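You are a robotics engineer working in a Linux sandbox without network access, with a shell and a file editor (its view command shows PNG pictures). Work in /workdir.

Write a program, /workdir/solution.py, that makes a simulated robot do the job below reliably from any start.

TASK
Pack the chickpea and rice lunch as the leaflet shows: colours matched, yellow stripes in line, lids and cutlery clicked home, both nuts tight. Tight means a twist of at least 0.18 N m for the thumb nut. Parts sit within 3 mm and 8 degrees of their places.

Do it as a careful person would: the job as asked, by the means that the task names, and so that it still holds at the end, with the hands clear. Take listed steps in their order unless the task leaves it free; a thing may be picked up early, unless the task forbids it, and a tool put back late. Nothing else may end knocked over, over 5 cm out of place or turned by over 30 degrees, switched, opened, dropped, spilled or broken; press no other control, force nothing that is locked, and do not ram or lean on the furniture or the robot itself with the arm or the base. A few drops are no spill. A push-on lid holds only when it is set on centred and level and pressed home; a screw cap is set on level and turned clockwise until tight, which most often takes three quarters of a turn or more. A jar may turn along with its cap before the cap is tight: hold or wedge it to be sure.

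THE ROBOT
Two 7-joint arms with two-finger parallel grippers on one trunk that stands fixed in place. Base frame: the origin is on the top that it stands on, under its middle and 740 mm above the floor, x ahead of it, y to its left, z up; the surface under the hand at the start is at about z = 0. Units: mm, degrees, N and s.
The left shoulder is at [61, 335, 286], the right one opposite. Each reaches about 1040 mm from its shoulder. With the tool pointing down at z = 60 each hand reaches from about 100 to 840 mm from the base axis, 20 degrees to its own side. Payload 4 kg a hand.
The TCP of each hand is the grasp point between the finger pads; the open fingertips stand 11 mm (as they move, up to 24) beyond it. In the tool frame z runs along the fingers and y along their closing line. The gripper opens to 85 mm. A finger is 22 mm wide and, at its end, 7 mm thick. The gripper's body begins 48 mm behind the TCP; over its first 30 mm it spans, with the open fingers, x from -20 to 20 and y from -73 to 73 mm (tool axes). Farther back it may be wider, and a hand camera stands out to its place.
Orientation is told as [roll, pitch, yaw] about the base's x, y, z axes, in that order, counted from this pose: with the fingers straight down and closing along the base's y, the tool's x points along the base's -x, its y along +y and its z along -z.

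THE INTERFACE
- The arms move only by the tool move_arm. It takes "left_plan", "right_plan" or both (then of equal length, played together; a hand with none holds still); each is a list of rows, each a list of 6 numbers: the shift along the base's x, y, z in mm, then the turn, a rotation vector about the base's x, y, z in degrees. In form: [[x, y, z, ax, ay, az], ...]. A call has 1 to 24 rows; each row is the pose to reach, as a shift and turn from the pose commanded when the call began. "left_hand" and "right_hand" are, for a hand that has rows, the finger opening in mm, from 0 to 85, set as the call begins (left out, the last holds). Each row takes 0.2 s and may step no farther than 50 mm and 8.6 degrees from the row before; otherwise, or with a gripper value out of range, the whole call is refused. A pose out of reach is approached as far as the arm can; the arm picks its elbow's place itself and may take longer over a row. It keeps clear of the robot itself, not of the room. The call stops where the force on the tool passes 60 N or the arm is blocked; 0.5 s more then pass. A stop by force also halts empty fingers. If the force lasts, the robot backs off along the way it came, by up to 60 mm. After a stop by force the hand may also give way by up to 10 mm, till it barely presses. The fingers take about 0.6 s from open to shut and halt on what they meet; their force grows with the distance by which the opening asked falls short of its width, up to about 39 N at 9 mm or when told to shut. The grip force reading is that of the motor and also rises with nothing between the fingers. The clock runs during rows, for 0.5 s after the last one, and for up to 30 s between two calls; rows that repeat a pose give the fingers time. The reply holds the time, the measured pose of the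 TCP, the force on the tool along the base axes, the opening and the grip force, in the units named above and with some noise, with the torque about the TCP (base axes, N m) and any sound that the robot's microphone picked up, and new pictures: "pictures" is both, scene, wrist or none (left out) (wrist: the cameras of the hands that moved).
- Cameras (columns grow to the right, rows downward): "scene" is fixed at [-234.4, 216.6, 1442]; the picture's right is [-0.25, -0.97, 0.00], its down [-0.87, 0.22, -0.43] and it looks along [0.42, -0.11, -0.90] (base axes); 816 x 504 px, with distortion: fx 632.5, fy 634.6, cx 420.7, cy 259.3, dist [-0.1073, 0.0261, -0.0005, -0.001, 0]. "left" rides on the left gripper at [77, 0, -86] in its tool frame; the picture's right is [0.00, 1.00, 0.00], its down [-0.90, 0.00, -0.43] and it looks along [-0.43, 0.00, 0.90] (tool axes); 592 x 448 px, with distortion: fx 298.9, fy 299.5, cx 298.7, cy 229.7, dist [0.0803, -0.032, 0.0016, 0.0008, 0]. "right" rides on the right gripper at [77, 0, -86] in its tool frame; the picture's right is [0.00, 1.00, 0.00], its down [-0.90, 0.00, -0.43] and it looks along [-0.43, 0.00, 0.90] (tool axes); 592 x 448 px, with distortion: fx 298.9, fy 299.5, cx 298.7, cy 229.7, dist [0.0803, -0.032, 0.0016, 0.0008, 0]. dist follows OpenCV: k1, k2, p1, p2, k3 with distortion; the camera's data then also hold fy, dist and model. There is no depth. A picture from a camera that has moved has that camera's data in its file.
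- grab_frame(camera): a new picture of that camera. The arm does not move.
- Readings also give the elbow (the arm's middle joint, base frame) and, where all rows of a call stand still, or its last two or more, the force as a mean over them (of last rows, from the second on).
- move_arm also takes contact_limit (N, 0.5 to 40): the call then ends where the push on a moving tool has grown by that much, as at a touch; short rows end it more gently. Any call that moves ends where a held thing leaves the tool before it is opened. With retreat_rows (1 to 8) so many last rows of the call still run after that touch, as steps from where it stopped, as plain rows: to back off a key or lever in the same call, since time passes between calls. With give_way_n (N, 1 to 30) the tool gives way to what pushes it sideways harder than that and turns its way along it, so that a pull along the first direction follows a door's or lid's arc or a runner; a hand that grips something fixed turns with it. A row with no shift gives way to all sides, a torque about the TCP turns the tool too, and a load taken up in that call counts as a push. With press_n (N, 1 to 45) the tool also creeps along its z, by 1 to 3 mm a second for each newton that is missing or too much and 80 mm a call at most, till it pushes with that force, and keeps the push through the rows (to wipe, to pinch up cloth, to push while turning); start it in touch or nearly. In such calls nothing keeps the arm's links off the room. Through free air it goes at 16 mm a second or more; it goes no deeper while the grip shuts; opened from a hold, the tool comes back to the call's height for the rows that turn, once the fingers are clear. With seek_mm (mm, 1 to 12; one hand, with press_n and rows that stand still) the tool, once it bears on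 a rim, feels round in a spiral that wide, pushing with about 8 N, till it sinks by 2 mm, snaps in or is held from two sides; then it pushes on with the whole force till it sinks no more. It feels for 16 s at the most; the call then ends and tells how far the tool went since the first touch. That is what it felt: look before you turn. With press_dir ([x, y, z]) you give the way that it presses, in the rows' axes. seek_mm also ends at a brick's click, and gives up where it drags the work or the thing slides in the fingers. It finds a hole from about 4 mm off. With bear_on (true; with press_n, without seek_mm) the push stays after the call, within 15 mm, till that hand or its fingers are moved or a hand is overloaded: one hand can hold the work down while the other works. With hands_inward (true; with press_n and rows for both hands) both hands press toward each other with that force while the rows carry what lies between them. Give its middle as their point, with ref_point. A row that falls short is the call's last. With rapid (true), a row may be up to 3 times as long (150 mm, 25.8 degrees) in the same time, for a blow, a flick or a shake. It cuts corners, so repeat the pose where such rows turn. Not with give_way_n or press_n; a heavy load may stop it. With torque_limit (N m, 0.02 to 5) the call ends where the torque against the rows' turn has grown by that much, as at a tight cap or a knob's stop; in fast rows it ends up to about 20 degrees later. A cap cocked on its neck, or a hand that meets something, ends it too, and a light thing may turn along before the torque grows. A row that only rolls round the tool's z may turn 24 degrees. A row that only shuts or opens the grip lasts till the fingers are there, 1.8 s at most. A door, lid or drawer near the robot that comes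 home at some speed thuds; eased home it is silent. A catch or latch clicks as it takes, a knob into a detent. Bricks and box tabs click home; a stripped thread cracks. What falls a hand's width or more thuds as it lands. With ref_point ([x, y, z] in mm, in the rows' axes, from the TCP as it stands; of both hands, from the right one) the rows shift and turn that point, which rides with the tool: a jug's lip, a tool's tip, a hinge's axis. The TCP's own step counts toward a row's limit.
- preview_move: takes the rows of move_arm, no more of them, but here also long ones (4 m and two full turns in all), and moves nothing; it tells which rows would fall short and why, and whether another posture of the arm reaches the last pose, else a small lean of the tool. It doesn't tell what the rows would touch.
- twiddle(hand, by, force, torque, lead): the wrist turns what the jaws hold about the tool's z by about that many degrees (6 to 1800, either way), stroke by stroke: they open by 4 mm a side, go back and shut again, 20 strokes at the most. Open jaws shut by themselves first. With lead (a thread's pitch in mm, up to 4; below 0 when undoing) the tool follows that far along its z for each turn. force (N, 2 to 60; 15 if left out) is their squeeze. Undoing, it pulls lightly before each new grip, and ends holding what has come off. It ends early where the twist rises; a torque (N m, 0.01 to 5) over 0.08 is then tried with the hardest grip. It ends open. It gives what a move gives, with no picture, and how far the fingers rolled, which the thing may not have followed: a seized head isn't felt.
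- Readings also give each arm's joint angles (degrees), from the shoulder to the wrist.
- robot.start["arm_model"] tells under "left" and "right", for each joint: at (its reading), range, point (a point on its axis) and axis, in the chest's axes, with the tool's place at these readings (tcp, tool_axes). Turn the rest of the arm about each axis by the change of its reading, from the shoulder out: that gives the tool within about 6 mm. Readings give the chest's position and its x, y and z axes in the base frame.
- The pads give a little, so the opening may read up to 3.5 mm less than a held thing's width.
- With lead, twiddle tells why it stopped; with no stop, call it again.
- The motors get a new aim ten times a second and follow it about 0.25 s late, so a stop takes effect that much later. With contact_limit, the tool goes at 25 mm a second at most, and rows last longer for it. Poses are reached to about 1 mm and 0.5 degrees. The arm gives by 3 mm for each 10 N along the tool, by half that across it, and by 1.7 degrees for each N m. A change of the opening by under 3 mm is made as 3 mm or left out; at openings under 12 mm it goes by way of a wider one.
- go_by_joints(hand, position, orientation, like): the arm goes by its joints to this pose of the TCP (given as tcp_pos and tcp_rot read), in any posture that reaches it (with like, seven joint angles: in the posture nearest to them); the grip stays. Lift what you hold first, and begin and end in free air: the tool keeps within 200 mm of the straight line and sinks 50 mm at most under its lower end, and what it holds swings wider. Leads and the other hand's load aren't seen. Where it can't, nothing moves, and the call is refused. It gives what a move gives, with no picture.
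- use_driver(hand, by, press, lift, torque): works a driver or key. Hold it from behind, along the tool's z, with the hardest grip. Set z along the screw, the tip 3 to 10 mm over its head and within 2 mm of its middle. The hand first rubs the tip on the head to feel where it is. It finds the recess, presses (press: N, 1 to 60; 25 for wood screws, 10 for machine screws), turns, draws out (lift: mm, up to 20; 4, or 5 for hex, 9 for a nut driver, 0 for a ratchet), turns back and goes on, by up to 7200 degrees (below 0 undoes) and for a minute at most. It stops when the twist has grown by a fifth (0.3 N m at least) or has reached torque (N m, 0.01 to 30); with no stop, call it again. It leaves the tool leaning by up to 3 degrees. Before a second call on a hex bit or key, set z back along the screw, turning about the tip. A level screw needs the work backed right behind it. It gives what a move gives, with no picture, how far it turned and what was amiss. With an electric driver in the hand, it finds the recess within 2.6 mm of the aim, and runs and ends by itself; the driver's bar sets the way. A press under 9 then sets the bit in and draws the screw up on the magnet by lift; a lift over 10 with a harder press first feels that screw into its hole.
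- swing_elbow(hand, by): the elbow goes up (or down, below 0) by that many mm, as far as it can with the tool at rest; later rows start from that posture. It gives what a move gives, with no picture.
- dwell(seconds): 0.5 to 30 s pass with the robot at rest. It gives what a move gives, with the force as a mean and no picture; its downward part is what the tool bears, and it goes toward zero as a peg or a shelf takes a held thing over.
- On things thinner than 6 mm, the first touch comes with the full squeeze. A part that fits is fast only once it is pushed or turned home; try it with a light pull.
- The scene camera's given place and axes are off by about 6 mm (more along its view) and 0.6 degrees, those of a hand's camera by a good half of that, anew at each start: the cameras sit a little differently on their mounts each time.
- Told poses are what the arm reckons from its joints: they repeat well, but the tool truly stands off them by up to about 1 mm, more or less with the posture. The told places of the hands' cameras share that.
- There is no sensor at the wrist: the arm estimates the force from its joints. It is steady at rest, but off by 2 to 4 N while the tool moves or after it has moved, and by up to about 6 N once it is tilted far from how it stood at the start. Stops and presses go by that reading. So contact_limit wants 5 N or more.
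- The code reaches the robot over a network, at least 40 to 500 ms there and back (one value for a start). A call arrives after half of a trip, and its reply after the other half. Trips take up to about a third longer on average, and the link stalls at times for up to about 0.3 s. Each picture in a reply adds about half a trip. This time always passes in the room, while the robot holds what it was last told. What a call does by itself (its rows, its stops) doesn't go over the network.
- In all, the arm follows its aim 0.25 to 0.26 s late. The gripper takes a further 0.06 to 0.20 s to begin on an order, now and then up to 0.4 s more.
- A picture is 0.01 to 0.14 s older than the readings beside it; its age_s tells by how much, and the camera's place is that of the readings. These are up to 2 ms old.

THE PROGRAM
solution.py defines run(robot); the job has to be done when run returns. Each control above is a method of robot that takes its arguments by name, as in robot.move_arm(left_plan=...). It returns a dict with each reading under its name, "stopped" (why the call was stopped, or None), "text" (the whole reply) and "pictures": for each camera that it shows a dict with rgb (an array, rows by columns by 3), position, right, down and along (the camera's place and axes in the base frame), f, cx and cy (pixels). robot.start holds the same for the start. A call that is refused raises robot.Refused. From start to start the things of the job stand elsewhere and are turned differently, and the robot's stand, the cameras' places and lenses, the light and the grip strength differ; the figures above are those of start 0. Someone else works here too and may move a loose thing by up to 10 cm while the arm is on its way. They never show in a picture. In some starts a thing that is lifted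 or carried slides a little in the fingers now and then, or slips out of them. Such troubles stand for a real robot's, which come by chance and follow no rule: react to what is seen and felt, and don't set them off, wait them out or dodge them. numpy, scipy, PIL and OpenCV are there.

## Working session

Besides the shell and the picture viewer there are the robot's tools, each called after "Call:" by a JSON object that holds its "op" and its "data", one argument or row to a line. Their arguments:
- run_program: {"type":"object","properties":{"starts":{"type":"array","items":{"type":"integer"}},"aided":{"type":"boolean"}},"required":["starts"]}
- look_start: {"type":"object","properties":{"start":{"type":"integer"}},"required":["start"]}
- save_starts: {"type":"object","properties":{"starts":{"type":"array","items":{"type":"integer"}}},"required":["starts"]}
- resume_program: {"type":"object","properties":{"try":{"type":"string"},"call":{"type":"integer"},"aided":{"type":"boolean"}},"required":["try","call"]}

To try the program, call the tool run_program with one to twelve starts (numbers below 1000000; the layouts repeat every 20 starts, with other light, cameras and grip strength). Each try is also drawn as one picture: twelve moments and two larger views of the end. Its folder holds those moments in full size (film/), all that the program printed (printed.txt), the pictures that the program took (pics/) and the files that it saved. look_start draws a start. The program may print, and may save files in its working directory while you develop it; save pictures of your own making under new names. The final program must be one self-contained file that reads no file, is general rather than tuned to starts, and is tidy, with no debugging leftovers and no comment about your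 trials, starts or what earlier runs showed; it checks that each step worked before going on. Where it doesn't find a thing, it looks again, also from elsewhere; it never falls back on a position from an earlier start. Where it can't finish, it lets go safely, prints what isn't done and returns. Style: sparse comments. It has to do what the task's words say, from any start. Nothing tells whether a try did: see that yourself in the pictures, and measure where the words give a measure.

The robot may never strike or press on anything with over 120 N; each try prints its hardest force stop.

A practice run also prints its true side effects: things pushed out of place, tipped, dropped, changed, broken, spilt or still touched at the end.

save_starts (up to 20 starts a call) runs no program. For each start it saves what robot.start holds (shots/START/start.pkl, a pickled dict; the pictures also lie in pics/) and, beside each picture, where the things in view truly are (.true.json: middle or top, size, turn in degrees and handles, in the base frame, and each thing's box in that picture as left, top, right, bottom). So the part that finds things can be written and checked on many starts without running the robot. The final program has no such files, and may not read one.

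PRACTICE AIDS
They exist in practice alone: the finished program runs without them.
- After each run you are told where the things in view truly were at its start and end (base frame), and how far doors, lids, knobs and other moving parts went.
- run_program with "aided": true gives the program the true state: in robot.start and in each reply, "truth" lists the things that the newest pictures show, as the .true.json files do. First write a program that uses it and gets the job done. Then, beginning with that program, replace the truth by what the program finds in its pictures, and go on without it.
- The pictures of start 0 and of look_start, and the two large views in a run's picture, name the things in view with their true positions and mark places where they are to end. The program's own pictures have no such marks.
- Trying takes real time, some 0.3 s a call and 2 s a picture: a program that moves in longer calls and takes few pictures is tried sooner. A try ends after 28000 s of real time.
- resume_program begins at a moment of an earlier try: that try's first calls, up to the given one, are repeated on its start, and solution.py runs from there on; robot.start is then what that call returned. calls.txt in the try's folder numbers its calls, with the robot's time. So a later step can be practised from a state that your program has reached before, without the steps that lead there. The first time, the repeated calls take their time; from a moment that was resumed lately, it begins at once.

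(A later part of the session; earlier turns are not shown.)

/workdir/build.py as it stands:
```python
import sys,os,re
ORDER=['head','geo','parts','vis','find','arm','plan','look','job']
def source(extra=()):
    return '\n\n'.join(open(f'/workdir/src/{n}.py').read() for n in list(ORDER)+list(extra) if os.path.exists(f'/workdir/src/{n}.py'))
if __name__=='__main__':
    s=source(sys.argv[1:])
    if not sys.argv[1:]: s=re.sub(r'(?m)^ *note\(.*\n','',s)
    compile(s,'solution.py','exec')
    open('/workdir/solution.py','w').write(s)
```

```bash
cd /workdir && cat src/vis.py src/find.py
```

```text
# ---------------------------------------------------------------- pictures

CAMERA = shift(76.8, 0, -86.3) @ np.array([[0, -0.9026, -0.4305, 0], [1, 0, 0, 0], [0, -0.4305, 0.9026, 0], [0, 0, 0, 1]])
HUES = {'red': (-38, 22, 0.30), 'orange': (28, 69, 0.33), 'yellow': (71, 112, 0.36), 'green': (122, 172, 0.33),
        'teal': (176, 218, 0.30), 'blue': (222, 268, 0.40)}


def ramp(value, start, end):
    return np.clip((value - start) / (end - start), 0, 1)


def tones(rgb):
    """Red over green, green over blue and brightness, as logarithms."""
    log = np.log(np.asarray(rgb, np.float32) + 6)
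    return np.stack([log[..., 0] - log[..., 1], log[..., 1] - log[..., 2], log.mean(-1)], -1)


def likeness(tone, colour):
    """How much tones, taken relative to the mat's, look like the colour."""
    a, b, light = tone[..., 0], tone[..., 1], tone[..., 2]
    if colour in HUES:
        start, end, strength = HUES[colour]
        off = np.abs(wrap(np.degrees(np.arctan2(b, a)) - (start + end) / 2))
        return ramp(off - (end - start) / 2, 5, -5) * ramp(np.hypot(a, b), strength - 0.1, strength + 0.1)
    if colour == 'steel':
        return ramp(a, -0.25, -0.12) * ramp(light, -0.7, -0.4)
    if colour == 'cream':
        return ramp(light, 0.25, 0.45) * ramp(a, 0.15, 0.05)
    if colour == 'mat':
        return ramp(np.hypot(a, b), 0.11, 0.06) * ramp(np.abs(light + 0.2), 0.6, 0.45)
    if colour == 'wood':
        return ramp(a, 0.06, 0.12) * ramp(np.hypot(a - 0.15, b - 0.05), 0.25, 0.18)
    if colour == 'paper':
        return ramp(np.hypot(a + 0.05, b + 0.1), 0.25, 0.18) * ramp(light, 0.15, 0.3)
    grey = ramp(np.hypot(a + 0.1, b + 0.16), 0.34, 0.2)
    if colour == 'white':
        return grey * ramp(light - 2.5 * np.clip(b, -0.15, 0.1), 0.15, 0.55)
    return grey * ramp(light + 1.5 * np.clip(b, -0.2, 0), -0.4, -0.7)


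class View:
    """A picture of a hand's camera. The mount is the hand's own array, so calibration reaches earlier views."""

    def __init__(self, picture, tcp, gap, mount, mat):
        self.rgb = np.asarray(picture['rgb'], np.float32)
        self.focal = np.array([picture['f'], picture.get('fy', picture['f'])])
        self.centre = np.array([picture['cx'], picture['cy']])
        self.dist = np.asarray(picture.get('dist', np.zeros(5)), float)
        axes = np.stack([picture['right'], picture['down'], picture['along']], 1)
        self.tool = shift(*tcp)
        self.tool[:3, :3] = Rotation.from_matrix(axes @ CAMERA[:3, :3].T).as_matrix()
        self.gap, self.mount = int(round(gap)), mount
        self.mat = self.mat_tone(mat)
        self.masks, self.load = {}, []

    def mat_tone(self, usual):
        tone = tones(cv2.resize(self.rgb[:int(0.58 * len(self.rgb))], None, fx=0.2, fy=0.2,
                                interpolation=cv2.INTER_AREA)).reshape(-1, 3)
        found = np.array(usual, float)
        for width in (0.07, 0.05, 0.04):
            near = np.hypot(*(tone[:, :2] - found[:2]).T) < width
            if near.mean() < 0.08:
                return np.array(usual, float)
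            found = np.r_[np.median(tone[near, :2], 0), np.percentile(tone[near, 2], 60)]
        return found

    @property
    def pose(self):
        return self.tool @ CAMERA @ twist(self.mount[:3], self.mount[3:])

    def pixels(self, q):
        """Pixels of points given in the camera's frame."""
        depth = np.maximum(q[..., 2], 1.0)
        x, y = np.clip(q[..., 0] / depth, -1.5, 1.5), np.clip(q[..., 1] / depth, -1.5, 1.5)
        k1, k2, p1, p2, k3 = self.dist
        r = x * x + y * y
        gain = 1 + r * (k1 + r * (k2 + r * k3))
        return np.stack([x * gain + 2 * p1 * x * y + p2 * (r + 2 * x * x),
                         y * gain + 2 * p2 * x * y + p1 * (r + 2 * y * y)], -1) * self.focal + self.centre

    def project(self, points):
        return self.pixels(apply(inv(self.pose), points))

    def within(self, uv, border=3):
        size = np.array(self.rgb.shape[1::-1])
        return ((uv > border) & (uv < size - 1 - border)).all(-1)

    def sample(self, uv, image=None):
        uv = np.asarray(uv, np.float32)
        flat = uv.reshape(-1, uv.shape[-2], 2)
        image = self.rgb if image is None else image
        out = cv2.remap(image, flat[..., 0], flat[..., 1], cv2.INTER_LINEAR, borderMode=cv2.BORDER_REPLICATE)
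        return out.reshape(uv.shape[:-1] + image.shape[2:])

    def mask(self, colour):
        """An image of how much each pixel looks like the colour, or is clear of the hand."""
        if colour not in self.masks:
            if colour == 'clear':
                image = np.ones(self.rgb.shape[:2], np.float32)
                for solid in gripper(self.gap)[:-3]:
                    hull = cv2.convexHull(np.round(self.project(apply(self.tool, solid.skin()))).astype(np.int32))
                    cv2.fillConvexPoly(image, hull, 0)
                image = cv2.erode(image, np.ones((17, 17)))
            elif colour == 'grain':
                tone = tones(self.rgb) - self.mat
                down, across = np.gradient(cv2.GaussianBlur(tone[..., 2], (0, 0), 1))
                a, b, c = (cv2.GaussianBlur(k, (0, 0), 2.5) for k in (down * down, down * across, across * across))
                speckle = np.sqrt(np.maximum((a + c) / 2 - np.hypot((a - c) / 2, b), 0))
                off = np.linalg.norm((cv2.blur(tone, (5, 5)) - (0.04, 0.07, -0.05)) * (1, 1, 0.4), axis=-1)
                image = ramp(speckle - np.median(speckle), 0.006, 0.016) * ramp(off, 0.2, 0.12)
            else:
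                image = likeness(tones(cv2.GaussianBlur(self.rgb, (0, 0), 0.7)) - self.mat, colour)
            self.masks[colour] = np.uint8(255 * image + 0.5)
        return self.masks[colour] / np.float32(255)

    def clear(self, uv):
        return self.within(uv) * self.sample(uv, self.mask('clear'))

    def hidden(self, points, obstacles, grow=1.0):
        """Which points the hand, its load or the obstacles, pairs of a solid and its pose, hide."""
        eye = self.pose[:3, 3]
        rays = points - eye
        length = np.linalg.norm(rays, axis=1)
        out = np.zeros(len(points), bool)
        for solid, pose, margin in ([(s, self.tool, grow) for s in gripper(self.gap)[:-3]]
                                    + [(s, p, 0.3) for s, p in [*obstacles, *self.load] if not s.hole]):
            to = apply(pose, solid.middle) - eye
            along = np.clip(rays @ to / length, 0, length)
            near = ~out & (to @ to - 2 * along * (rays @ to) / length + along ** 2 < (solid.radius + margin + 1) ** 2)
            if near.any():
                out[near] = solid.hides(pose, points[near], eye, margin)
        return out


class Sighting:
    """The edges of a part that one view should show, and the edges that its picture does show near them."""

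    def __init__(self, view, part, pose, obstacles=(), grow=1.0):
        self.view = view
        eye = apply(inv(pose), view.pose[:3, 3])
        found = []
        for solid in part.solids:
            if solid.colour:
                points, tangents, outward, kinds = solid.edges(eye)
                world = apply(pose, points)
                keep = view.within(view.project(world))
                if keep.any():
                    others = [(s, pose) for s in part.solids if s is not solid and not (solid.hole and s.at is solid.at)]
                    keep[keep] = ~view.hidden(world[keep], others + list(obstacles), grow)
                found.append([f[keep] for f in (points, tangents, outward, kinds, np.full(len(keep), solid.colour, 'U6'))])
        self.points, self.tangents, self.outward, self.kinds, self.colours = (np.concatenate(f) for f in zip(*found))
        self.expected = len(self.points)
        self.also = {part.colour: [c for c in part.looks if c != 'grain']}

    def search(self, placed, reach):
        """Lists the likely edges across each model edge; placed takes the part into the camera's frame."""
        view = self.view
        self.start = view.pixels(apply(placed, self.points))
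        along = view.pixels(apply(placed, self.points + 0.1 * self.tangents)) - self.start
        along /= np.linalg.norm(along, axis=1, keepdims=True) + 1e-12
        out = view.pixels(apply(placed, self.points + 0.1 * self.outward)) - self.start
        self.normals = np.c_[along[:, 1], -along[:, 0]]
        self.normals *= np.where((self.normals * out).sum(1) < 0, -1, 1)[:, None]
        steps = np.arange(-reach - 2, reach + 2.1, 0.5)
        line = self.start[:, None] + steps[None, :, None] * self.normals[:, None]
        colour = sum(view.sample(line + k * along[:, None]) for k in (-1.2, 0, 1.2)) / 3
        tone = tones(colour) - view.mat
        like = np.zeros(tone.shape[:2])
        for name in set(self.colours):
            rows = self.colours == name
            like[rows] = np.max([likeness(tone[rows], c) for c in {name, *self.also.get(name, ())}], 0)
        linear = (colour / 255) ** GAMMA
        slope = (linear[:, 5:-3] - linear[:, 3:-5]) + 0.5 * (linear[:, 6:-2] - linear[:, 2:-6])
        scale = np.maximum(linear[:, 6:-2], linear[:, 2:-6]).mean(-1) + 0.02
        rate = np.linalg.norm(slope, axis=-1)
        inside = np.maximum(like[:, :-8], like[:, 2:-6])
        outside = like[:, 8:]
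        darker = ramp(-slope.sum(-1) / (rate + 1e-9), 0, 1)
        kinds = self.kinds[:, None]
        match = np.where(kinds == CREASE, inside * darker,
                         inside * np.where(kinds == LIP, np.maximum(darker, 1 - outside), 1 - 0.6 * outside))
        contrast = rate / scale
        merit = contrast ** 2 / (contrast ** 2 + 0.2 ** 2) * (0.08 + 0.92 * match)
        peak = (rate[:, 1:-1] >= rate[:, :-2]) & (rate[:, 1:-1] > rate[:, 2:])
        merit = merit[:, 1:-1] * peak * (0.4 + 0.6 * rate[:, 1:-1] / (rate.max(1, keepdims=True) + 1e-9))
        best = np.argsort(-merit, 1)[:, :4]
        a, b, c = (np.take_along_axis(rate, best + k, 1) for k in range(3))
        self.offsets = steps[5:-5][best] + 0.5 * np.clip(0.5 * (a - c) / np.minimum(a - 2 * b + c, -1e-9), -0.5, 0.5)
        self.merits = np.take_along_axis(merit, best, 1)

    def travel(self, placed):
        return ((self.view.pixels(apply(placed, self.points)) - self.start) * self.normals).sum(1)

    def pull(self, travel, blur):
        """For each edge point, how far the picture's edge lies from it and how much that counts."""
        miss = self.offsets - travel[:, None]
        weight = self.merits * np.exp(-0.5 * (miss / blur) ** 2)
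        total = weight.sum(1)
        return (weight * miss).sum(1) / (total + 1e-9), total / (total + 0.25) * np.where(self.kinds == FOOT, 0.5, 1)

    def support(self, placed):
        miss = self.offsets - self.travel(placed)[:, None]
        return (np.minimum(self.merits / 0.5, 1) * np.exp(-0.5 * miss ** 2)).max(1)


GAMMA = 1.5


def align(look, place, spread, stages):
    """Fits parameters, whose prior is 0 +- spread, so that model edges meet the pictures' edges.

    look(x) gives the sightings, place(x) for each of them the part's pose in the camera's frame.
    Returns the parameters, the mean support of the edge points and their number."""
    x, spread = np.zeros(len(spread)), np.asarray(spread, float)
    for blur in stages:
        sightings = look(x)
        used = [k for k, s in enumerate(sightings) if s.expected]
        if not used:
            return x, 0.0, 0
        placed = place(x)
        for k in used:
            sightings[k].search(placed[k], np.ceil(2.2 * blur + 1))

        def travels(at):
            poses = place(at)
            return [sightings[k].travel(poses[k]) for k in used]

        origin, base = x.copy(), travels(x)
        slopes = np.stack([np.concatenate(travels(x + 0.01 * e)) - np.concatenate(base) for e in np.eye(len(x))], 1) / 0.01
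        cuts = np.cumsum([len(b) for b in base])[:-1]
        for _ in range(8):
            now = np.split(np.concatenate(base) + slopes @ (x - origin), cuts)
            miss, weight = (np.concatenate(v) for v in zip(*(sightings[k].pull(t, blur) for k, t in zip(used, now))))
            weight = weight / max(blur, 1.2) ** 2
            x = x + np.linalg.solve(slopes.T * weight @ slopes + np.diag(spread ** -2), slopes.T @ (weight * miss) - x / spread ** 2)
    placed = place(x)
    support = np.concatenate([sightings[k].support(placed[k]) for k in used])
    return x, support.mean(), len(support)
# ---------------------------------------------------------------- finding things

CELL = 2.0
TABLE = (90.0, 720.0, -480.0, 780.0)
FLAT = (8, 8, 0.05, 0.03, 0.03, 8)
FREE = (8, 8, 4, 8, 8, 8)


class Chart:
    """A top-down map, drawn from several views."""

    def __init__(self, views, bounds=TABLE):
        self.views, self.corner = views, np.array(bounds[::2])
        self.x, self.y = np.meshgrid(np.arange(*bounds[:2], CELL), np.arange(*bounds[2:], CELL), indexing='ij')
        self.layers = {}

    def layer(self, z):
        """For each view, the cells' pixels at this height and how much they count."""
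        if z not in self.layers:
            self.layers = dict(list(self.layers.items())[-1:])
            points = np.stack([self.x, self.y, np.full_like(self.x, z)], -1)
            self.layers[z] = []
            for view in self.views:
                uv = view.project(points).astype(np.float32)
                sight = view.pose[:3, 3] - points
                steep = sight[..., 2] / np.linalg.norm(sight, axis=-1)
                self.layers[z].append((uv, (view.clear(uv) * steep ** 4).astype(np.float16)))
        return self.layers[z]

    def map(self, colours, levels):
        """Where the views show one of the colours at all these heights."""
        total, weights = np.zeros(self.x.shape, np.float32), np.full(self.x.shape, 1e-3, np.float32)
        for view, *layers in zip(self.views, *(self.layer(z) for z in levels)):
            image = np.minimum(sum(view.mask(c) for c in colours), 1)
            weight = np.min([np.float32(weight) for _, weight in layers], 0)
            total += weight * np.min([view.sample(uv, image) for uv, _ in layers], 0)
            weights += weight
        return total / weights

    def cells(self, points):
        index = np.round((np.asarray(points)[..., :2] - self.corner) / CELL).astype(int)
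        return tuple(np.moveaxis(np.clip(index, 0, np.array(self.x.shape) - 1), -1, 0))

    def footprint(self, part, pose, grow=0.0):
        image = np.zeros(self.x.shape, np.uint8)
        hull = cv2.convexHull(np.stack(self.cells(apply(pose, part.skin))[::-1], 1).astype(np.int32))
        cv2.fillConvexPoly(image, hull, 1)
        if grow:
            cv2.polylines(image, [hull], True, 1, int(2 * grow / CELL))
        return image > 0

    def candidates(self, part, taken, level=MAT, count=4):
        """Poses on this level where the map looks most like the part."""
        levels = [level + part.height - 4] + [level + 3] * (part.height > 20 and part.looks != ('grain',))
        image = self.map(part.looks, levels) * ~taken
        half = int(part.radius / CELL) + 7
        yaws = np.arange(0, 180 if part.colour == 'teal' else max(part.period, 1), 600 / max(part.radius, 60))
        scores = []
        for yaw in yaws:
            shape = np.zeros((2 * half + 1, 2 * half + 1), np.uint8)
            for solid in part.solids:
                corners = apply(turn(z=yaw) @ solid.at, np.c_[solid.outline, np.zeros(len(solid.outline))])
                cv2.fillConvexPoly(shape, np.round(16 * (corners[:, 1::-1] / CELL + half)).astype(np.int32), 1, shift=4)
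            band = cv2.dilate(shape, cv2.getStructuringElement(cv2.MORPH_ELLIPSE, (9, 9))) - shape
            scores.append(cv2.filter2D(image, -1, shape / shape.sum() - band / band.sum(), borderType=cv2.BORDER_CONSTANT))
        scores = np.array(scores)
        best, found = scores.max(0), []
        while len(found) < count and best.max() > 0.15:
            cell = np.unravel_index(best.argmax(), best.shape)
            pose = shift(self.x[cell], self.y[cell], level) @ turn(z=yaws[scores[:, cell[0], cell[1]].argmax()])
            found.append((best[cell], pose))
            best[np.hypot(self.x - pose[0, 3], self.y - pose[1, 3]) < max(0.8 * part.radius, 25)] = 0
        return found


def fit(part, views, guess, spread, stages, obstacles=()):
    """The part's pose that suits the views best, and how well the pictures bear it out."""
    middle = shift(z=part.height / 2)
    cameras = [inv(v.pose) for v in views]

    def pose(x):
        return guess @ middle @ twist(x[:3], x[3:]) @ inv(middle)

    x, support, count = align(lambda x: [Sighting(v, part, pose(x), obstacles) for v in views],
                              lambda x: [c @ pose(x) for c in cameras], spread, stages)
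    return pose(x), support * ramp(count, 0, 15)


def shown(view, part, pose, obstacles):
    """The share of the part that the view can show."""
    points = apply(pose, part.skin[::max(1, len(part.skin) // 24)])
    return np.mean(view.within(view.project(points)) & ~view.hidden(points, obstacles, 3))


def best_views(views, part, pose, obstacles, count=3):
    """The views of one hand that show most of the part."""
    merits = [shown(view, part, pose, obstacles) ** 2 / distance(view.pose, pose) for view in views]
    order = np.argsort(merits)[::-1]
    first = views[order[0]]
    return [views[k] for k in order if views[k].mount is first.mount and merits[k] >= 0.5 * merits[order[0]]][:count]


def marks(part, views, pose):
    """How well the coloured marks on a tier or the cover agree with the pose."""
    total = 0.0
    for solid in part.solids:
        if solid.colour not in (None, 'teal'):
            points = apply(pose @ solid.at, np.c_[solid.points - 1.3 * solid.normals, np.full(len(solid.points), solid.high)])
            total += sum(v.sample(v.project(points)[None], v.mask(solid.colour)).mean() for v in views)
    return total


def search(chart, wanted, known, taken, levels=(MAT,)):
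    """Gives poses to those wanted parts that the chart's views show on these levels; the surest go first."""
    obstacles = [(s, p.pose) for p in known for s in p.solids[:1]]
    taken = taken.copy()
    for part in known:
        taken |= chart.footprint(part, part.pose) & (MAT in levels)
    offers = []
    for part in wanted:
        for score, guess in (offer for level in levels for offer in chart.candidates(part, taken, level)):
            views = best_views(chart.views, part, guess, obstacles)
            if part.colour == 'teal':
                pose = fit(part, views, guess, FLAT, (6, 3), obstacles)[0]
                pose = max((pose, pose @ turn(z=180)), key=lambda p: marks(part, views, p))
                pose, support = fit(part, views, pose, FLAT, (3, 1.5), obstacles)
                support += 0.2
            else:
                pose, support = fit(part, views, guess, FREE, (4, 2, 1), obstacles)
            if support > 0.45 and support + score > 0.85:
                offers.append((support + 0.3 * score, part, pose))
    for _, part, pose in sorted(offers, key=lambda offer: -offer[0]):
        shape = chart.footprint(part, pose)
        if part.pose is None and taken[shape].mean() < 0.3:
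            part.pose = pose
            taken |= shape


class Ground:
    """The mat, the bare table and the leaflet, as the first survey shows them."""

    def __init__(self, chart):
        self.chart = Chart([])
        self.bare = cv2.medianBlur(chart.map(('wood',), (MAT,)), 5) > 0.6
        self.leaflet, self.behind = [], np.zeros(chart.x.shape, bool)
        paper = cv2.morphologyEx(np.uint8(chart.map(('paper',), (MAT,)) > 0.4), cv2.MORPH_CLOSE, np.ones((5, 5)))
        count, labels, stats, _ = cv2.connectedComponentsWithStats(paper)
        widest = 1 + stats[1:, cv2.CC_STAT_WIDTH].argmax() if count > 1 else 0
        if widest and stats[widest, cv2.CC_STAT_WIDTH] * CELL > 250:
            sheet = labels == widest
            foot = np.percentile(np.where(sheet, chart.x, np.inf).min(0)[sheet.any(0)], 30)
            edge = chart.y[sheet & (np.abs(chart.x - foot - 6) < 7)]
            left, right = edge.max(), min(edge.min(), edge.max() - 420)
            profile = [(foot, 0), (foot + 200, 0), (foot + 200, 290), (foot + 90, 290)]
            self.leaflet = [(Solid(profile, -left, -right, at=turn(x=90)), np.eye(4))]
            self.behind = (chart.x > foot) & (chart.y < left + 0.5 * (chart.x - foot))
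        patches = cv2.morphologyEx(np.uint8(chart.map(('mat',), (MAT,)) > 0.4), cv2.MORPH_OPEN, np.ones((9, 9)))
        self.mat = (cv2.morphologyEx(patches, cv2.MORPH_CLOSE, np.ones((75, 75))) > 0) & ~self.bare & ~self.behind

    def level(self, points):
        return np.where(self.bare[self.chart.cells(points)], 0, MAT)
```

```bash
cd /workdir && python3 build.py x_log && cp solution.py v/sol_022.py
```

```text
(no output)
```

Call:
{"op": "run_program", "data": {
  "starts": [40,41,42,43,44,45,29,51]
}}

```text
start 40: the program ran to its end; ended at 1739 s after 777 calls; force stops 0; side effects: none; picture: runs/022_start40/film.png
truly, at the start (base frame, mm): deep lunch tier middle [473.0, 60.0, 70.0], turned -90.0 degrees; rice tub middle [333.0, 495.0, 29.0], turned -30.0 degrees; chickpea tub middle [536.0, 249.0, 29.0], turned 96.0 degrees; shallow lunch tier middle [535.0, 394.0, 28.0], turned -166.0 degrees; cilantro pot middle [380.0, -239.0, 21.0], turned 98.0 degrees; lemon pot middle [321.0, -27.0, 21.0], turned 116.0 degrees; yogurt pot middle [369.0, -338.0, 21.0], turned -103.0 degrees; chili pot middle [375.0, 99.0, 21.0], turned 12.0 degrees; lunch box cover middle [475.0, -240.0, 24.0], turned -90.0 degrees; rice tub lid middle [202.0, 119.0, 12.0], turned 46.0 degrees; chickpea tub lid middle [218.0, 320.0, 12.0], turned -121.0 degrees; green pot cap middle [276.0, -160.0, 12.0], turned 37.0 degrees; yellow pot cap middle [178.0, -234.0, 10.0], turned 119.0 degrees; blue pot cap middle [281.0, -397.0, 9.0], turned 151.0 degrees; orange pot cap middle [183.0, -133.0, 10.0], turned -23.0 degrees; lunch spoon middle [210.0, -7.0, 12.0], turned 165.0 degrees
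truly, at the end (base frame, mm): deep lunch tier middle [474.0, 61.0, 70.0], turned -91.0 degrees; shallow lunch tier middle [474.0, 61.0, 90.0], turned -91.0 degrees; lunch box cover middle [474.0, 61.0, 130.0], turned -91.0 degrees; lunch spoon middle [438.0, 62.0, 123.0], turned -91.0 degrees; lunch fork middle [510.0, 61.0, 123.0], turned -91.0 degrees; thumb nut middle [472.0, -45.0, 127.0], turned 140.0 degrees; thumb nut middle [475.0, 167.0, 127.0], turned -84.0 degrees; leaflet middle [-150.0, 773.0, 363.0], turned 180.0 degrees; address label middle [220.0, -692.0, 75.0], turned -90.0 degrees; chickpea carton middle [48.0, -742.0, 21.0], turned 0.0 degrees; brown carton left wall middle [115.0, -907.0, 9.0], turned to 2.0 degrees (shut 90.0, open 0.0); label feeder middle [246.0, -693.0, 38.0], turned -90.0 degrees; rice box middle [48.0, -643.0, 20.0], turned 3.0 degrees; brown carton left bottom flap middle [25.0, -907.0, 9.0], turned to 0.0 degrees (shut 90.0, open 0.0); brown carton left top flap middle [205.0, -907.0, 9.0], turned to 0.0 degrees (shut 90.0, open 0.0); brown carton front bottom flap middle [21.0, -943.0, 2.0], turned to 0.0 degrees (shut 90.0, open 0.0)
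truly, parts that move: brown carton left wall turns from 90 (shut) to 0 (open) degrees: 2 at the start, 2 to 2 on the way, 2 at the end; brown carton left bottom flap turns from 90 (shut) to 0 (open) degrees: 0 at the start, 0 to 0 on the way, 0 at the end; brown carton left top flap turns from 90 (shut) to 0 (open) degrees: 0 at the start, 0 to 0 on the way, 0 at the end; brown carton front bottom flap turns from 90 (shut) to 0 (open) degrees: 0 at the start, 0 to 0 on the way, 0 at the end
The lunch is packed.

start 41: the program ran to its end; ended at 1391 s after 710 calls; force stops 0; side effects: none; picture: runs/022_start41/film.png
truly, at the start (base frame, mm): deep lunch tier middle [473.0, 160.0, 70.0], turned -90.0 degrees; rice tub middle [305.0, 622.0, 27.0], turned 156.0 degrees; chickpea tub middle [237.0, 468.0, 29.0], turned -83.0 degrees; shallow lunch tier middle [549.0, 442.0, 28.0], turned -6.0 degrees; cilantro pot middle [260.0, -62.0, 21.0], turned -76.0 degrees; lemon pot middle [284.0, 270.0, 21.0], turned 123.0 degrees; yogurt pot middle [177.0, -68.0, 19.0], turned -69.0 degrees; chili pot middle [276.0, -171.0, 21.0], turned 41.0 degrees; lunch box cover middle [473.0, -154.0, 24.0], turned -90.0 degrees; rice tub lid middle [197.0, 85.0, 12.0], turned -87.0 degrees; chickpea tub lid middle [305.0, 373.0, 12.0], turned -92.0 degrees; green pot cap middle [364.0, 156.0, 12.0], turned -91.0 degrees; yellow pot cap middle [207.0, -135.0, 12.0], turned 165.0 degrees; blue pot cap middle [194.0, 16.0, 12.0], turned -173.0 degrees; orange pot cap middle [339.0, -244.0, 12.0], turned 34.0 degrees; lunch spoon middle [208.0, 178.0, 12.0], turned 7.0 degrees
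truly, at the end (base frame, mm): deep lunch tier middle [475.0, 160.0, 70.0], turned -91.0 degrees; shallow lunch tier middle [476.0, 160.0, 90.0], turned -91.0 degrees; lunch box cover middle [476.0, 160.0, 130.0], turned -91.0 degrees; lunch spoon middle [440.0, 161.0, 123.0], turned -91.0 degrees; lunch fork middle [512.0, 160.0, 123.0], turned -91.0 degrees; thumb nut middle [474.0, 54.0, 127.0], turned 153.0 degrees; thumb nut middle [476.0, 266.0, 127.0], turned -105.0 degrees; leaflet middle [-150.0, 877.0, 363.0], turned -179.0 degrees; brown carton left wall middle [115.0, -807.0, 9.0], turned to 2.0 degrees (shut 90.0, open 0.0); brown carton left bottom flap middle [25.0, -807.0, 9.0], turned to 0.0 degrees (shut 90.0, open 0.0); address label middle [220.0, -592.0, 75.0], turned -90.0 degrees; brown carton front bottom flap middle [21.0, -843.0, 2.0], turned to 0.0 degrees (shut 90.0, open 0.0); brown carton left top flap middle [205.0, -807.0, 9.0], turned to 0.0 degrees (shut 90.0, open 0.0); chickpea carton middle [48.0, -643.0, 21.0], turned 0.0 degrees; brown carton front top flap middle [209.0, -843.0, 2.0], turned to 0.0 degrees (shut 90.0, open 0.0); label feeder middle [246.0, -593.0, 38.0], turned -90.0 degrees
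truly, parts that move: brown carton left wall turns from 90 (shut) to 0 (open) degrees: 2 at the start, 2 to 2 on the way, 2 at the end; brown carton left bottom flap turns from 90 (shut) to 0 (open) degrees: 0 at the start, 0 to 0 on the way, 0 at the end; brown carton front bottom flap turns from 90 (shut) to 0 (open) degrees: 0 at the start, 0 to 0 on the way, 0 at the end; brown carton left top flap turns from 90 (shut) to 0 (open) degrees: 0 at the start, 0 to 0 on the way, 0 at the end; brown carton front top flap turns from 90 (shut) to 0 (open) degrees: 0 at the start, 0 to 0 on the way, 0 at the end
The lunch is packed.

start 42: the program ran to its end; ended at 1584 s after 727 calls; force stops 0; side effects: none; picture: runs/022_start42/film.png
truly, at the start (base frame, mm): deep lunch tier middle [473.0, 160.0, 70.0], turned -90.0 degrees; rice tub middle [342.0, 559.0, 29.0], turned -124.0 degrees; chickpea tub middle [195.0, 458.0, 29.0], turned 15.0 degrees; shallow lunch tier middle [499.0, 439.0, 28.0], turned -99.0 degrees; cilantro pot middle [359.0, -62.0, 21.0], turned 23.0 degrees; lemon pot middle [367.0, 141.0, 21.0], turned 82.0 degrees; yogurt pot middle [278.0, -135.0, 21.0], turned 153.0 degrees; chili pot middle [275.0, -293.0, 18.0], turned 86.0 degrees; lunch box cover middle [475.0, -140.0, 24.0], turned -90.0 degrees; rice tub lid middle [187.0, 354.0, 12.0], turned 90.0 degrees; chickpea tub lid middle [242.0, 268.0, 12.0], turned -106.0 degrees; green pot cap middle [178.0, -198.0, 10.0], turned -149.0 degrees; yellow pot cap middle [337.0, -249.0, 12.0], turned -25.0 degrees; blue pot cap middle [198.0, -275.0, 10.0], turned 153.0 degrees; orange pot cap middle [264.0, -11.0, 12.0], turned 9.0 degrees; lunch spoon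 middle [220.0, 183.0, 12.0], turned -168.0 degrees
truly, at the end (base frame, mm): deep lunch tier middle [478.0, 163.0, 70.0], turned -93.0 degrees; shallow lunch tier middle [478.0, 162.0, 90.0], turned -93.0 degrees; lunch box cover middle [478.0, 163.0, 130.0], turned -93.0 degrees; lunch spoon middle [442.0, 165.0, 123.0], turned -93.0 degrees; lunch fork middle [514.0, 161.0, 123.0], turned -93.0 degrees; thumb nut middle [484.0, 269.0, 127.0], turned 28.0 degrees; thumb nut middle [473.0, 57.0, 127.0], turned 131.0 degrees; brown carton left wall middle [115.0, -807.0, 9.0], turned to 2.0 degrees (shut 90.0, open 0.0); brown carton left bottom flap middle [25.0, -807.0, 9.0], turned to 0.0 degrees (shut 90.0, open 0.0); brown carton middle [115.0, -843.0, 2.0], turned -90.0 degrees; address label middle [220.0, -592.0, 75.0], turned -90.0 degrees; brown carton front bottom flap middle [21.0, -843.0, 2.0], turned to 0.0 degrees (shut 90.0, open 0.0); brown carton left top flap middle [205.0, -807.0, 9.0], turned to 0.0 degrees (shut 90.0, open 0.0); chickpea carton middle [48.0, -643.0, 21.0], turned 0.0 degrees; brown carton front top flap middle [209.0, -843.0, 2.0], turned to 0.0 degrees (shut 90.0, open 0.0); label feeder middle [246.0, -593.0, 38.0], turned -90.0 degrees
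truly, parts that move: brown carton left wall turns from 90 (shut) to 0 (open) degrees: 2 at the start, 2 to 2 on the way, 2 at the end; brown carton left bottom flap turns from 90 (shut) to 0 (open) degrees: 0 at the start, 0 to 0 on the way, 0 at the end; brown carton front bottom flap turns from 90 (shut) to 0 (open) degrees: 0 at the start, 0 to 0 on the way, 0 at the end; brown carton left top flap turns from 90 (shut) to 0 (open) degrees: 0 at the start, 0 to 0 on the way, 0 at the end; brown carton front top flap turns from 90 (shut) to 0 (open) degrees: 0 at the start, 0 to 0 on the way, 0 at the end
The lunch is packed.

start 43: the program ran to its end; ended at 1652 s after 727 calls; force stops 0; side effects: none; picture: runs/022_start43/film.png
truly, at the start (base frame, mm): deep lunch tier middle [473.0, 160.0, 70.0], turned -90.0 degrees; rice tub middle [277.0, 572.0, 29.0], turned -121.0 degrees; chickpea tub middle [181.0, 373.0, 28.0], turned 54.0 degrees; shallow lunch tier middle [556.0, 509.0, 28.0], turned 171.0 degrees; cilantro pot middle [226.0, -156.0, 21.0], turned -174.0 degrees; lemon pot middle [383.0, 187.0, 21.0], turned 0.0 degrees; yogurt pot middle [344.0, -267.0, 21.0], turned -176.0 degrees; chili pot middle [182.0, 175.0, 19.0], turned -3.0 degrees; lunch box cover middle [475.0, -140.0, 24.0], turned -90.0 degrees; rice tub lid middle [305.0, 285.0, 12.0], turned -92.0 degrees; chickpea tub lid middle [305.0, 373.0, 12.0], turned -92.0 degrees; green pot cap middle [249.0, 29.0, 12.0], turned -173.0 degrees; yellow pot cap middle [184.0, -272.0, 9.0], turned -82.0 degrees; blue pot cap middle [318.0, -81.0, 12.0], turned 118.0 degrees; orange pot cap middle [187.0, -80.0, 11.0], turned 74.0 degrees; lunch spoon middle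 [259.0, 163.0, 12.0], turned 90.0 degrees
truly, at the end (base frame, mm): deep lunch tier middle [473.0, 161.0, 70.0], turned -91.0 degrees; shallow lunch tier middle [474.0, 161.0, 90.0], turned -91.0 degrees; lunch box cover middle [474.0, 162.0, 130.0], turned -90.0 degrees; lunch spoon middle [438.0, 163.0, 123.0], turned -90.0 degrees; lunch fork middle [510.0, 162.0, 123.0], turned -91.0 degrees; thumb nut middle [474.0, 267.0, 127.0], turned 8.0 degrees; thumb nut middle [472.0, 55.0, 127.0], turned 70.0 degrees; leaflet middle [-150.0, 876.0, 363.0], turned -179.0 degrees; address label middle [220.0, -592.0, 75.0], turned -90.0 degrees; label feeder middle [246.0, -593.0, 38.0], turned -90.0 degrees; leaflet middle [469.0, -928.0, 133.0], turned -90.0 degrees
The lunch is packed.

start 44: the program ran to its end; ended at 1398 s after 700 calls; force stops 0; side effects: none; picture: runs/022_start44/film.png
truly, at the start (base frame, mm): deep lunch tier middle [464.0, 151.0, 70.0], turned -89.0 degrees; rice tub middle [300.0, 574.0, 29.0], turned 36.0 degrees; chickpea tub middle [351.0, 459.0, 29.0], turned 86.0 degrees; shallow lunch tier middle [497.0, 420.0, 28.0], turned -101.0 degrees; cilantro pot middle [344.0, -186.0, 21.0], turned 10.0 degrees; lemon pot middle [389.0, -39.0, 21.0], turned -71.0 degrees; yogurt pot middle [335.0, -103.0, 21.0], turned 116.0 degrees; chili pot middle [192.0, -18.0, 21.0], turned -4.0 degrees; lunch box cover middle [466.0, -212.0, 24.0], turned -97.0 degrees; rice tub lid middle [187.0, 306.0, 12.0], turned -35.0 degrees; chickpea tub lid middle [327.0, 327.0, 12.0], turned -129.0 degrees; green pot cap middle [182.0, -171.0, 11.0], turned -45.0 degrees; yellow pot cap middle [276.0, -302.0, 10.0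], turned 75.0 degrees; blue pot cap middle [254.0, -86.0, 12.0], turned -89.0 degrees; orange pot cap middle [180.0, 54.0, 11.0], turned 70.0 degrees; lunch spoon middle [213.0, 155.0, 12.0], turned -31.0 degrees
truly, at the end (base frame, mm): deep lunch tier middle [464.0, 151.0, 70.0], turned -90.0 degrees; shallow lunch tier middle [465.0, 151.0, 90.0], turned -90.0 degrees; lunch box cover middle [465.0, 151.0, 130.0], turned -90.0 degrees; lunch spoon middle [429.0, 151.0, 123.0], turned -90.0 degrees; lunch fork middle [501.0, 152.0, 123.0], turned -90.0 degrees; thumb nut middle [463.0, 257.0, 127.0], turned -62.0 degrees; thumb nut middle [465.0, 45.0, 127.0], turned -102.0 degrees; brown carton left wall middle [115.0, -807.0, 9.0], turned to 2.0 degrees (shut 90.0, open 0.0); brown carton left bottom flap middle [25.0, -807.0, 9.0], turned to 0.0 degrees (shut 90.0, open 0.0); address label middle [220.0, -592.0, 75.0], turned -90.0 degrees; brown carton front bottom flap middle [21.0, -843.0, 2.0], turned to 0.0 degrees (shut 90.0, open 0.0); brown carton left top flap middle [205.0, -807.0, 9.0], turned to 0.0 degrees (shut 90.0, open 0.0); chickpea carton middle [48.0, -643.0, 21.0], turned 0.0 degrees; brown carton front top flap middle [209.0, -843.0, 2.0], turned to 0.0 degrees (shut 90.0, open 0.0); label feeder middle [246.0, -593.0, 38.0], turned -90.0 degrees; brown carton back wall middle [115.0, -1012.0, 12.0], turned to 178.0 degrees (shut 90.0, open 0.0)
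truly, parts that move: brown carton left wall turns from 90 (shut) to 0 (open) degrees: 2 at the start, 2 to 2 on the way, 2 at the end; brown carton left bottom flap turns from 90 (shut) to 0 (open) degrees: 0 at the start, 0 to 0 on the way, 0 at the end; brown carton front bottom flap turns from 90 (shut) to 0 (open) degrees: 0 at the start, 0 to 0 on the way, 0 at the end; brown carton left top flap turns from 90 (shut) to 0 (open) degrees: 0 at the start, 0 to 0 on the way, 0 at the end; brown carton front top flap turns from 90 (shut) to 0 (open) degrees: 0 at the start, 0 to 0 on the way, 0 at the end; brown carton back wall turns from 90 (shut) to 0 (open) degrees: 178 at the start, 178 to 178 on the way, 178 at the end
The lunch is packed.

start 45: the program ran to its end; ended at 1408 s after 736 calls; force stops 0; side effects: none; picture: runs/022_start45/film.png
truly, at the start (base frame, mm): deep lunch tier middle [473.0, 160.0, 70.0], turned -90.0 degrees; rice tub middle [238.0, 605.0, 28.0], turned 106.0 degrees; chickpea tub middle [267.0, 495.0, 29.0], turned 57.0 degrees; shallow lunch tier middle [500.0, 428.0, 28.0], turned -178.0 degrees; cilantro pot middle [404.0, -17.0, 21.0], turned 102.0 degrees; lemon pot middle [262.0, 159.0, 21.0], turned -7.0 degrees; yogurt pot middle [178.0, -240.0, 19.0], turned 178.0 degrees; chili pot middle [177.0, 221.0, 19.0], turned -137.0 degrees; lunch box cover middle [451.0, -195.0, 24.0], turned -81.0 degrees; rice tub lid middle [305.0, 285.0, 12.0], turned -92.0 degrees; chickpea tub lid middle [305.0, 373.0, 12.0], turned -92.0 degrees; green pot cap middle [308.0, -58.0, 12.0], turned 168.0 degrees; yellow pot cap middle [331.0, -287.0, 10.0], turned -8.0 degrees; blue pot cap middle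 [225.0, -87.0, 12.0], turned 31.0 degrees; orange pot cap middle [243.0, -302.0, 6.0], turned -166.0 degrees; lunch spoon middle [186.0, 21.0, 11.0], turned -38.0 degrees
truly, at the end (base frame, mm): deep lunch tier middle [474.0, 161.0, 70.0], turned -91.0 degrees; shallow lunch tier middle [474.0, 161.0, 90.0], turned -91.0 degrees; lunch box cover middle [473.0, 162.0, 130.0], turned -91.0 degrees; lunch spoon middle [437.0, 159.0, 122.0], turned -90.0 degrees; lunch fork middle [509.0, 162.0, 123.0], turned -91.0 degrees; thumb nut middle [475.0, 267.0, 127.0], turned 70.0 degrees; thumb nut middle [472.0, 55.0, 127.0], turned 81.0 degrees; brown carton left wall middle [115.0, -807.0, 9.0], turned to 2.0 degrees (shut 90.0, open 0.0); brown carton left bottom flap middle [25.0, -807.0, 9.0], turned to 0.0 degrees (shut 90.0, open 0.0); address label middle [220.0, -592.0, 75.0], turned -90.0 degrees; brown carton front bottom flap middle [21.0, -843.0, 2.0], turned to 0.0 degrees (shut 90.0, open 0.0); brown carton left top flap middle [205.0, -807.0, 9.0], turned to 0.0 degrees (shut 90.0, open 0.0); chickpea carton middle [48.0, -643.0, 21.0], turned 0.0 degrees; brown carton front top flap middle [209.0, -843.0, 2.0], turned to 0.0 degrees (shut 90.0, open 0.0); label feeder middle [246.0, -593.0, 38.0], turned -90.0 degrees; brown carton back wall middle [115.0, -1012.0, 12.0], turned to 178.0 degrees (shut 90.0, open 0.0)
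truly, parts that move: brown carton left wall turns from 90 (shut) to 0 (open) degrees: 2 at the start, 2 to 2 on the way, 2 at the end; brown carton left bottom flap turns from 90 (shut) to 0 (open) degrees: 0 at the start, 0 to 0 on the way, 0 at the end; brown carton front bottom flap turns from 90 (shut) to 0 (open) degrees: 0 at the start, 0 to 0 on the way, 0 at the end; brown carton left top flap turns from 90 (shut) to 0 (open) degrees: 0 at the start, 0 to 0 on the way, 0 at the end; brown carton front top flap turns from 90 (shut) to 0 (open) degrees: 0 at the start, 0 to 0 on the way, 0 at the end; brown carton back wall turns from 90 (shut) to 0 (open) degrees: 178 at the start, 178 to 178 on the way, 178 at the end
Not done: the spoon was not heard to click home.

start 29: the program ran to its end; ended at 1576 s after 847 calls; force stops 0; side effects: none; picture: runs/022_start29/film.png
truly, at the start (base frame, mm): deep lunch tier middle [473.0, 160.0, 70.0], turned -90.0 degrees; rice tub middle [328.0, 626.0, 27.0], turned 136.0 degrees; chickpea tub middle [182.0, 305.0, 28.0], turned 51.0 degrees; shallow lunch tier middle [520.0, 456.0, 28.0], turned 167.0 degrees; cilantro pot middle [323.0, -178.0, 21.0], turned -177.0 degrees; lemon pot middle [377.0, 0.0, 21.0], turned 160.0 degrees; yogurt pot middle [343.0, -253.0, 21.0], turned -26.0 degrees; chili pot middle [178.0, -158.0, 19.0], turned 138.0 degrees; lunch box cover middle [475.0, -140.0, 24.0], turned -90.0 degrees; rice tub lid middle [305.0, 285.0, 12.0], turned -92.0 degrees; chickpea tub lid middle [252.0, 482.0, 12.0], turned -102.0 degrees; green pot cap middle [183.0, 66.0, 10.0], turned -103.0 degrees; yellow pot cap middle [240.0, -254.0, 12.0], turned 104.0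 degrees; blue pot cap middle [179.0, -15.0, 10.0], turned 27.0 degrees; orange pot cap middle [330.0, -66.0, 12.0], turned -169.0 degrees; lunch spoon middle [253.0, 108.0, 12.0], turned 78.0 degrees
truly, at the end (base frame, mm): deep lunch tier middle [472.0, 159.0, 70.0], turned -91.0 degrees; rice tub middle [473.0, 201.0, 33.0], turned 90.0 degrees; shallow lunch tier middle [472.0, 158.0, 90.0], turned -91.0 degrees; lunch box cover middle [472.0, 158.0, 130.0], turned -91.0 degrees; rice tub lid middle [473.0, 201.0, 54.0], turned -90.0 degrees; chickpea tub lid middle [471.0, 117.0, 54.0], turned 89.0 degrees; lunch spoon middle [253.0, 108.0, 12.0], turned 78.0 degrees; lunch fork middle [315.0, 140.0, 12.0], turned -90.0 degrees; thumb nut middle [470.0, 53.0, 127.0], turned 134.0 degrees; thumb nut middle [474.0, 265.0, 127.0], turned -8.0 degrees; address label middle [220.0, -592.0, 75.0], turned -90.0 degrees; label feeder middle [246.0, -593.0, 38.0], turned -90.0 degrees; leaflet middle [469.0, -928.0, 133.0], turned -90.0 degrees
Giving up: the fork could not be packed.
Not done: the spoon is not packed; the fork is not packed.

start 51: the program ran to its end; ended at 1699 s after 786 calls; force stops 0; side effects: none; picture: runs/022_start51/film.png
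truly, at the start (base frame, mm): deep lunch tier middle [423.0, 110.0, 70.0], turned -90.0 degrees; rice tub middle [201.0, 534.0, 29.0], turned -22.0 degrees; chickpea tub middle [255.0, 410.0, 29.0], turned -88.0 degrees; shallow lunch tier middle [444.0, 365.0, 28.0], turned 98.0 degrees; cilantro pot middle [235.0, -309.0, 21.0], turned 8.0 degrees; lemon pot middle [247.0, -206.0, 21.0], turned 122.0 degrees; yogurt pot middle [313.0, -246.0, 21.0], turned -30.0 degrees; chili pot middle [129.0, 46.0, 19.0], turned 96.0 degrees; lunch box cover middle [425.0, -190.0, 24.0], turned -90.0 degrees; rice tub lid middle [294.0, 229.0, 12.0], turned 75.0 degrees; chickpea tub lid middle [255.0, 323.0, 12.0], turned -92.0 degrees; yellow pot cap middle [177.0, -216.0, 12.0], turned 111.0 degrees; blue pot cap middle [275.0, 137.0, 12.0], turned 110.0 degrees; orange pot cap middle [137.0, -132.0, 11.0], turned -14.0 degrees; lunch spoon middle [133.0, 196.0, 10.0], turned -102.0 degrees; lunch fork middle [143.0, -35.0, 12.0], turned 147.0 degrees
truly, at the end (base frame, mm): deep lunch tier middle [423.0, 110.0, 70.0], turned -90.0 degrees; shallow lunch tier middle [424.0, 110.0, 90.0], turned -90.0 degrees; lunch box cover middle [424.0, 110.0, 130.0], turned -90.0 degrees; lunch spoon middle [388.0, 111.0, 123.0], turned -90.0 degrees; lunch fork middle [460.0, 110.0, 123.0], turned -90.0 degrees; thumb nut middle [423.0, 216.0, 127.0], turned -124.0 degrees; thumb nut middle [424.0, 4.0, 127.0], turned 19.0 degrees; leaflet middle [-200.0, 823.0, 363.0], turned 180.0 degrees; address label middle [170.0, -642.0, 75.0], turned -90.0 degrees; brown carton left wall middle [65.0, -857.0, 9.0], turned to 2.0 degrees (shut 90.0, open 0.0); brown carton left top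 flap middle [155.0, -857.0, 9.0], turned to 0.0 degrees (shut 90.0, open 0.0); chickpea carton middle [-2.0, -692.0, 21.0], turned 0.0 degrees; label feeder middle [196.0, -643.0, 38.0], turned -90.0 degrees; brown carton left bottom flap middle [-25.0, -857.0, 9.0], turned to 0.0 degrees (shut 90.0, open 0.0); brown carton front top flap middle [159.0, -893.0, 2.0], turned to 0.0 degrees (shut 90.0, open 0.0); brown carton front bottom flap middle [-29.0, -893.0, 2.0], turned to 0.0 degrees (shut 90.0, open 0.0)
truly, parts that move: brown carton left wall turns from 90 (shut) to 0 (open) degrees: 2 at the start, 2 to 2 on the way, 2 at the end; brown carton left top flap turns from 90 (shut) to 0 (open) degrees: 0 at the start, 0 to 0 on the way, 0 at the end; brown carton left bottom flap turns from 90 (shut) to 0 (open) degrees: 0 at the start, 0 to 0 on the way, 0 at the end; brown carton front top flap turns from 90 (shut) to 0 (open) degrees: 0 at the start, 0 to 0 on the way, 0 at the end; brown carton front bottom flap turns from 90 (shut) to 0 (open) degrees: 0 at the start, 0 to 0 on the way, 0 at the end
The lunch is packed.
```

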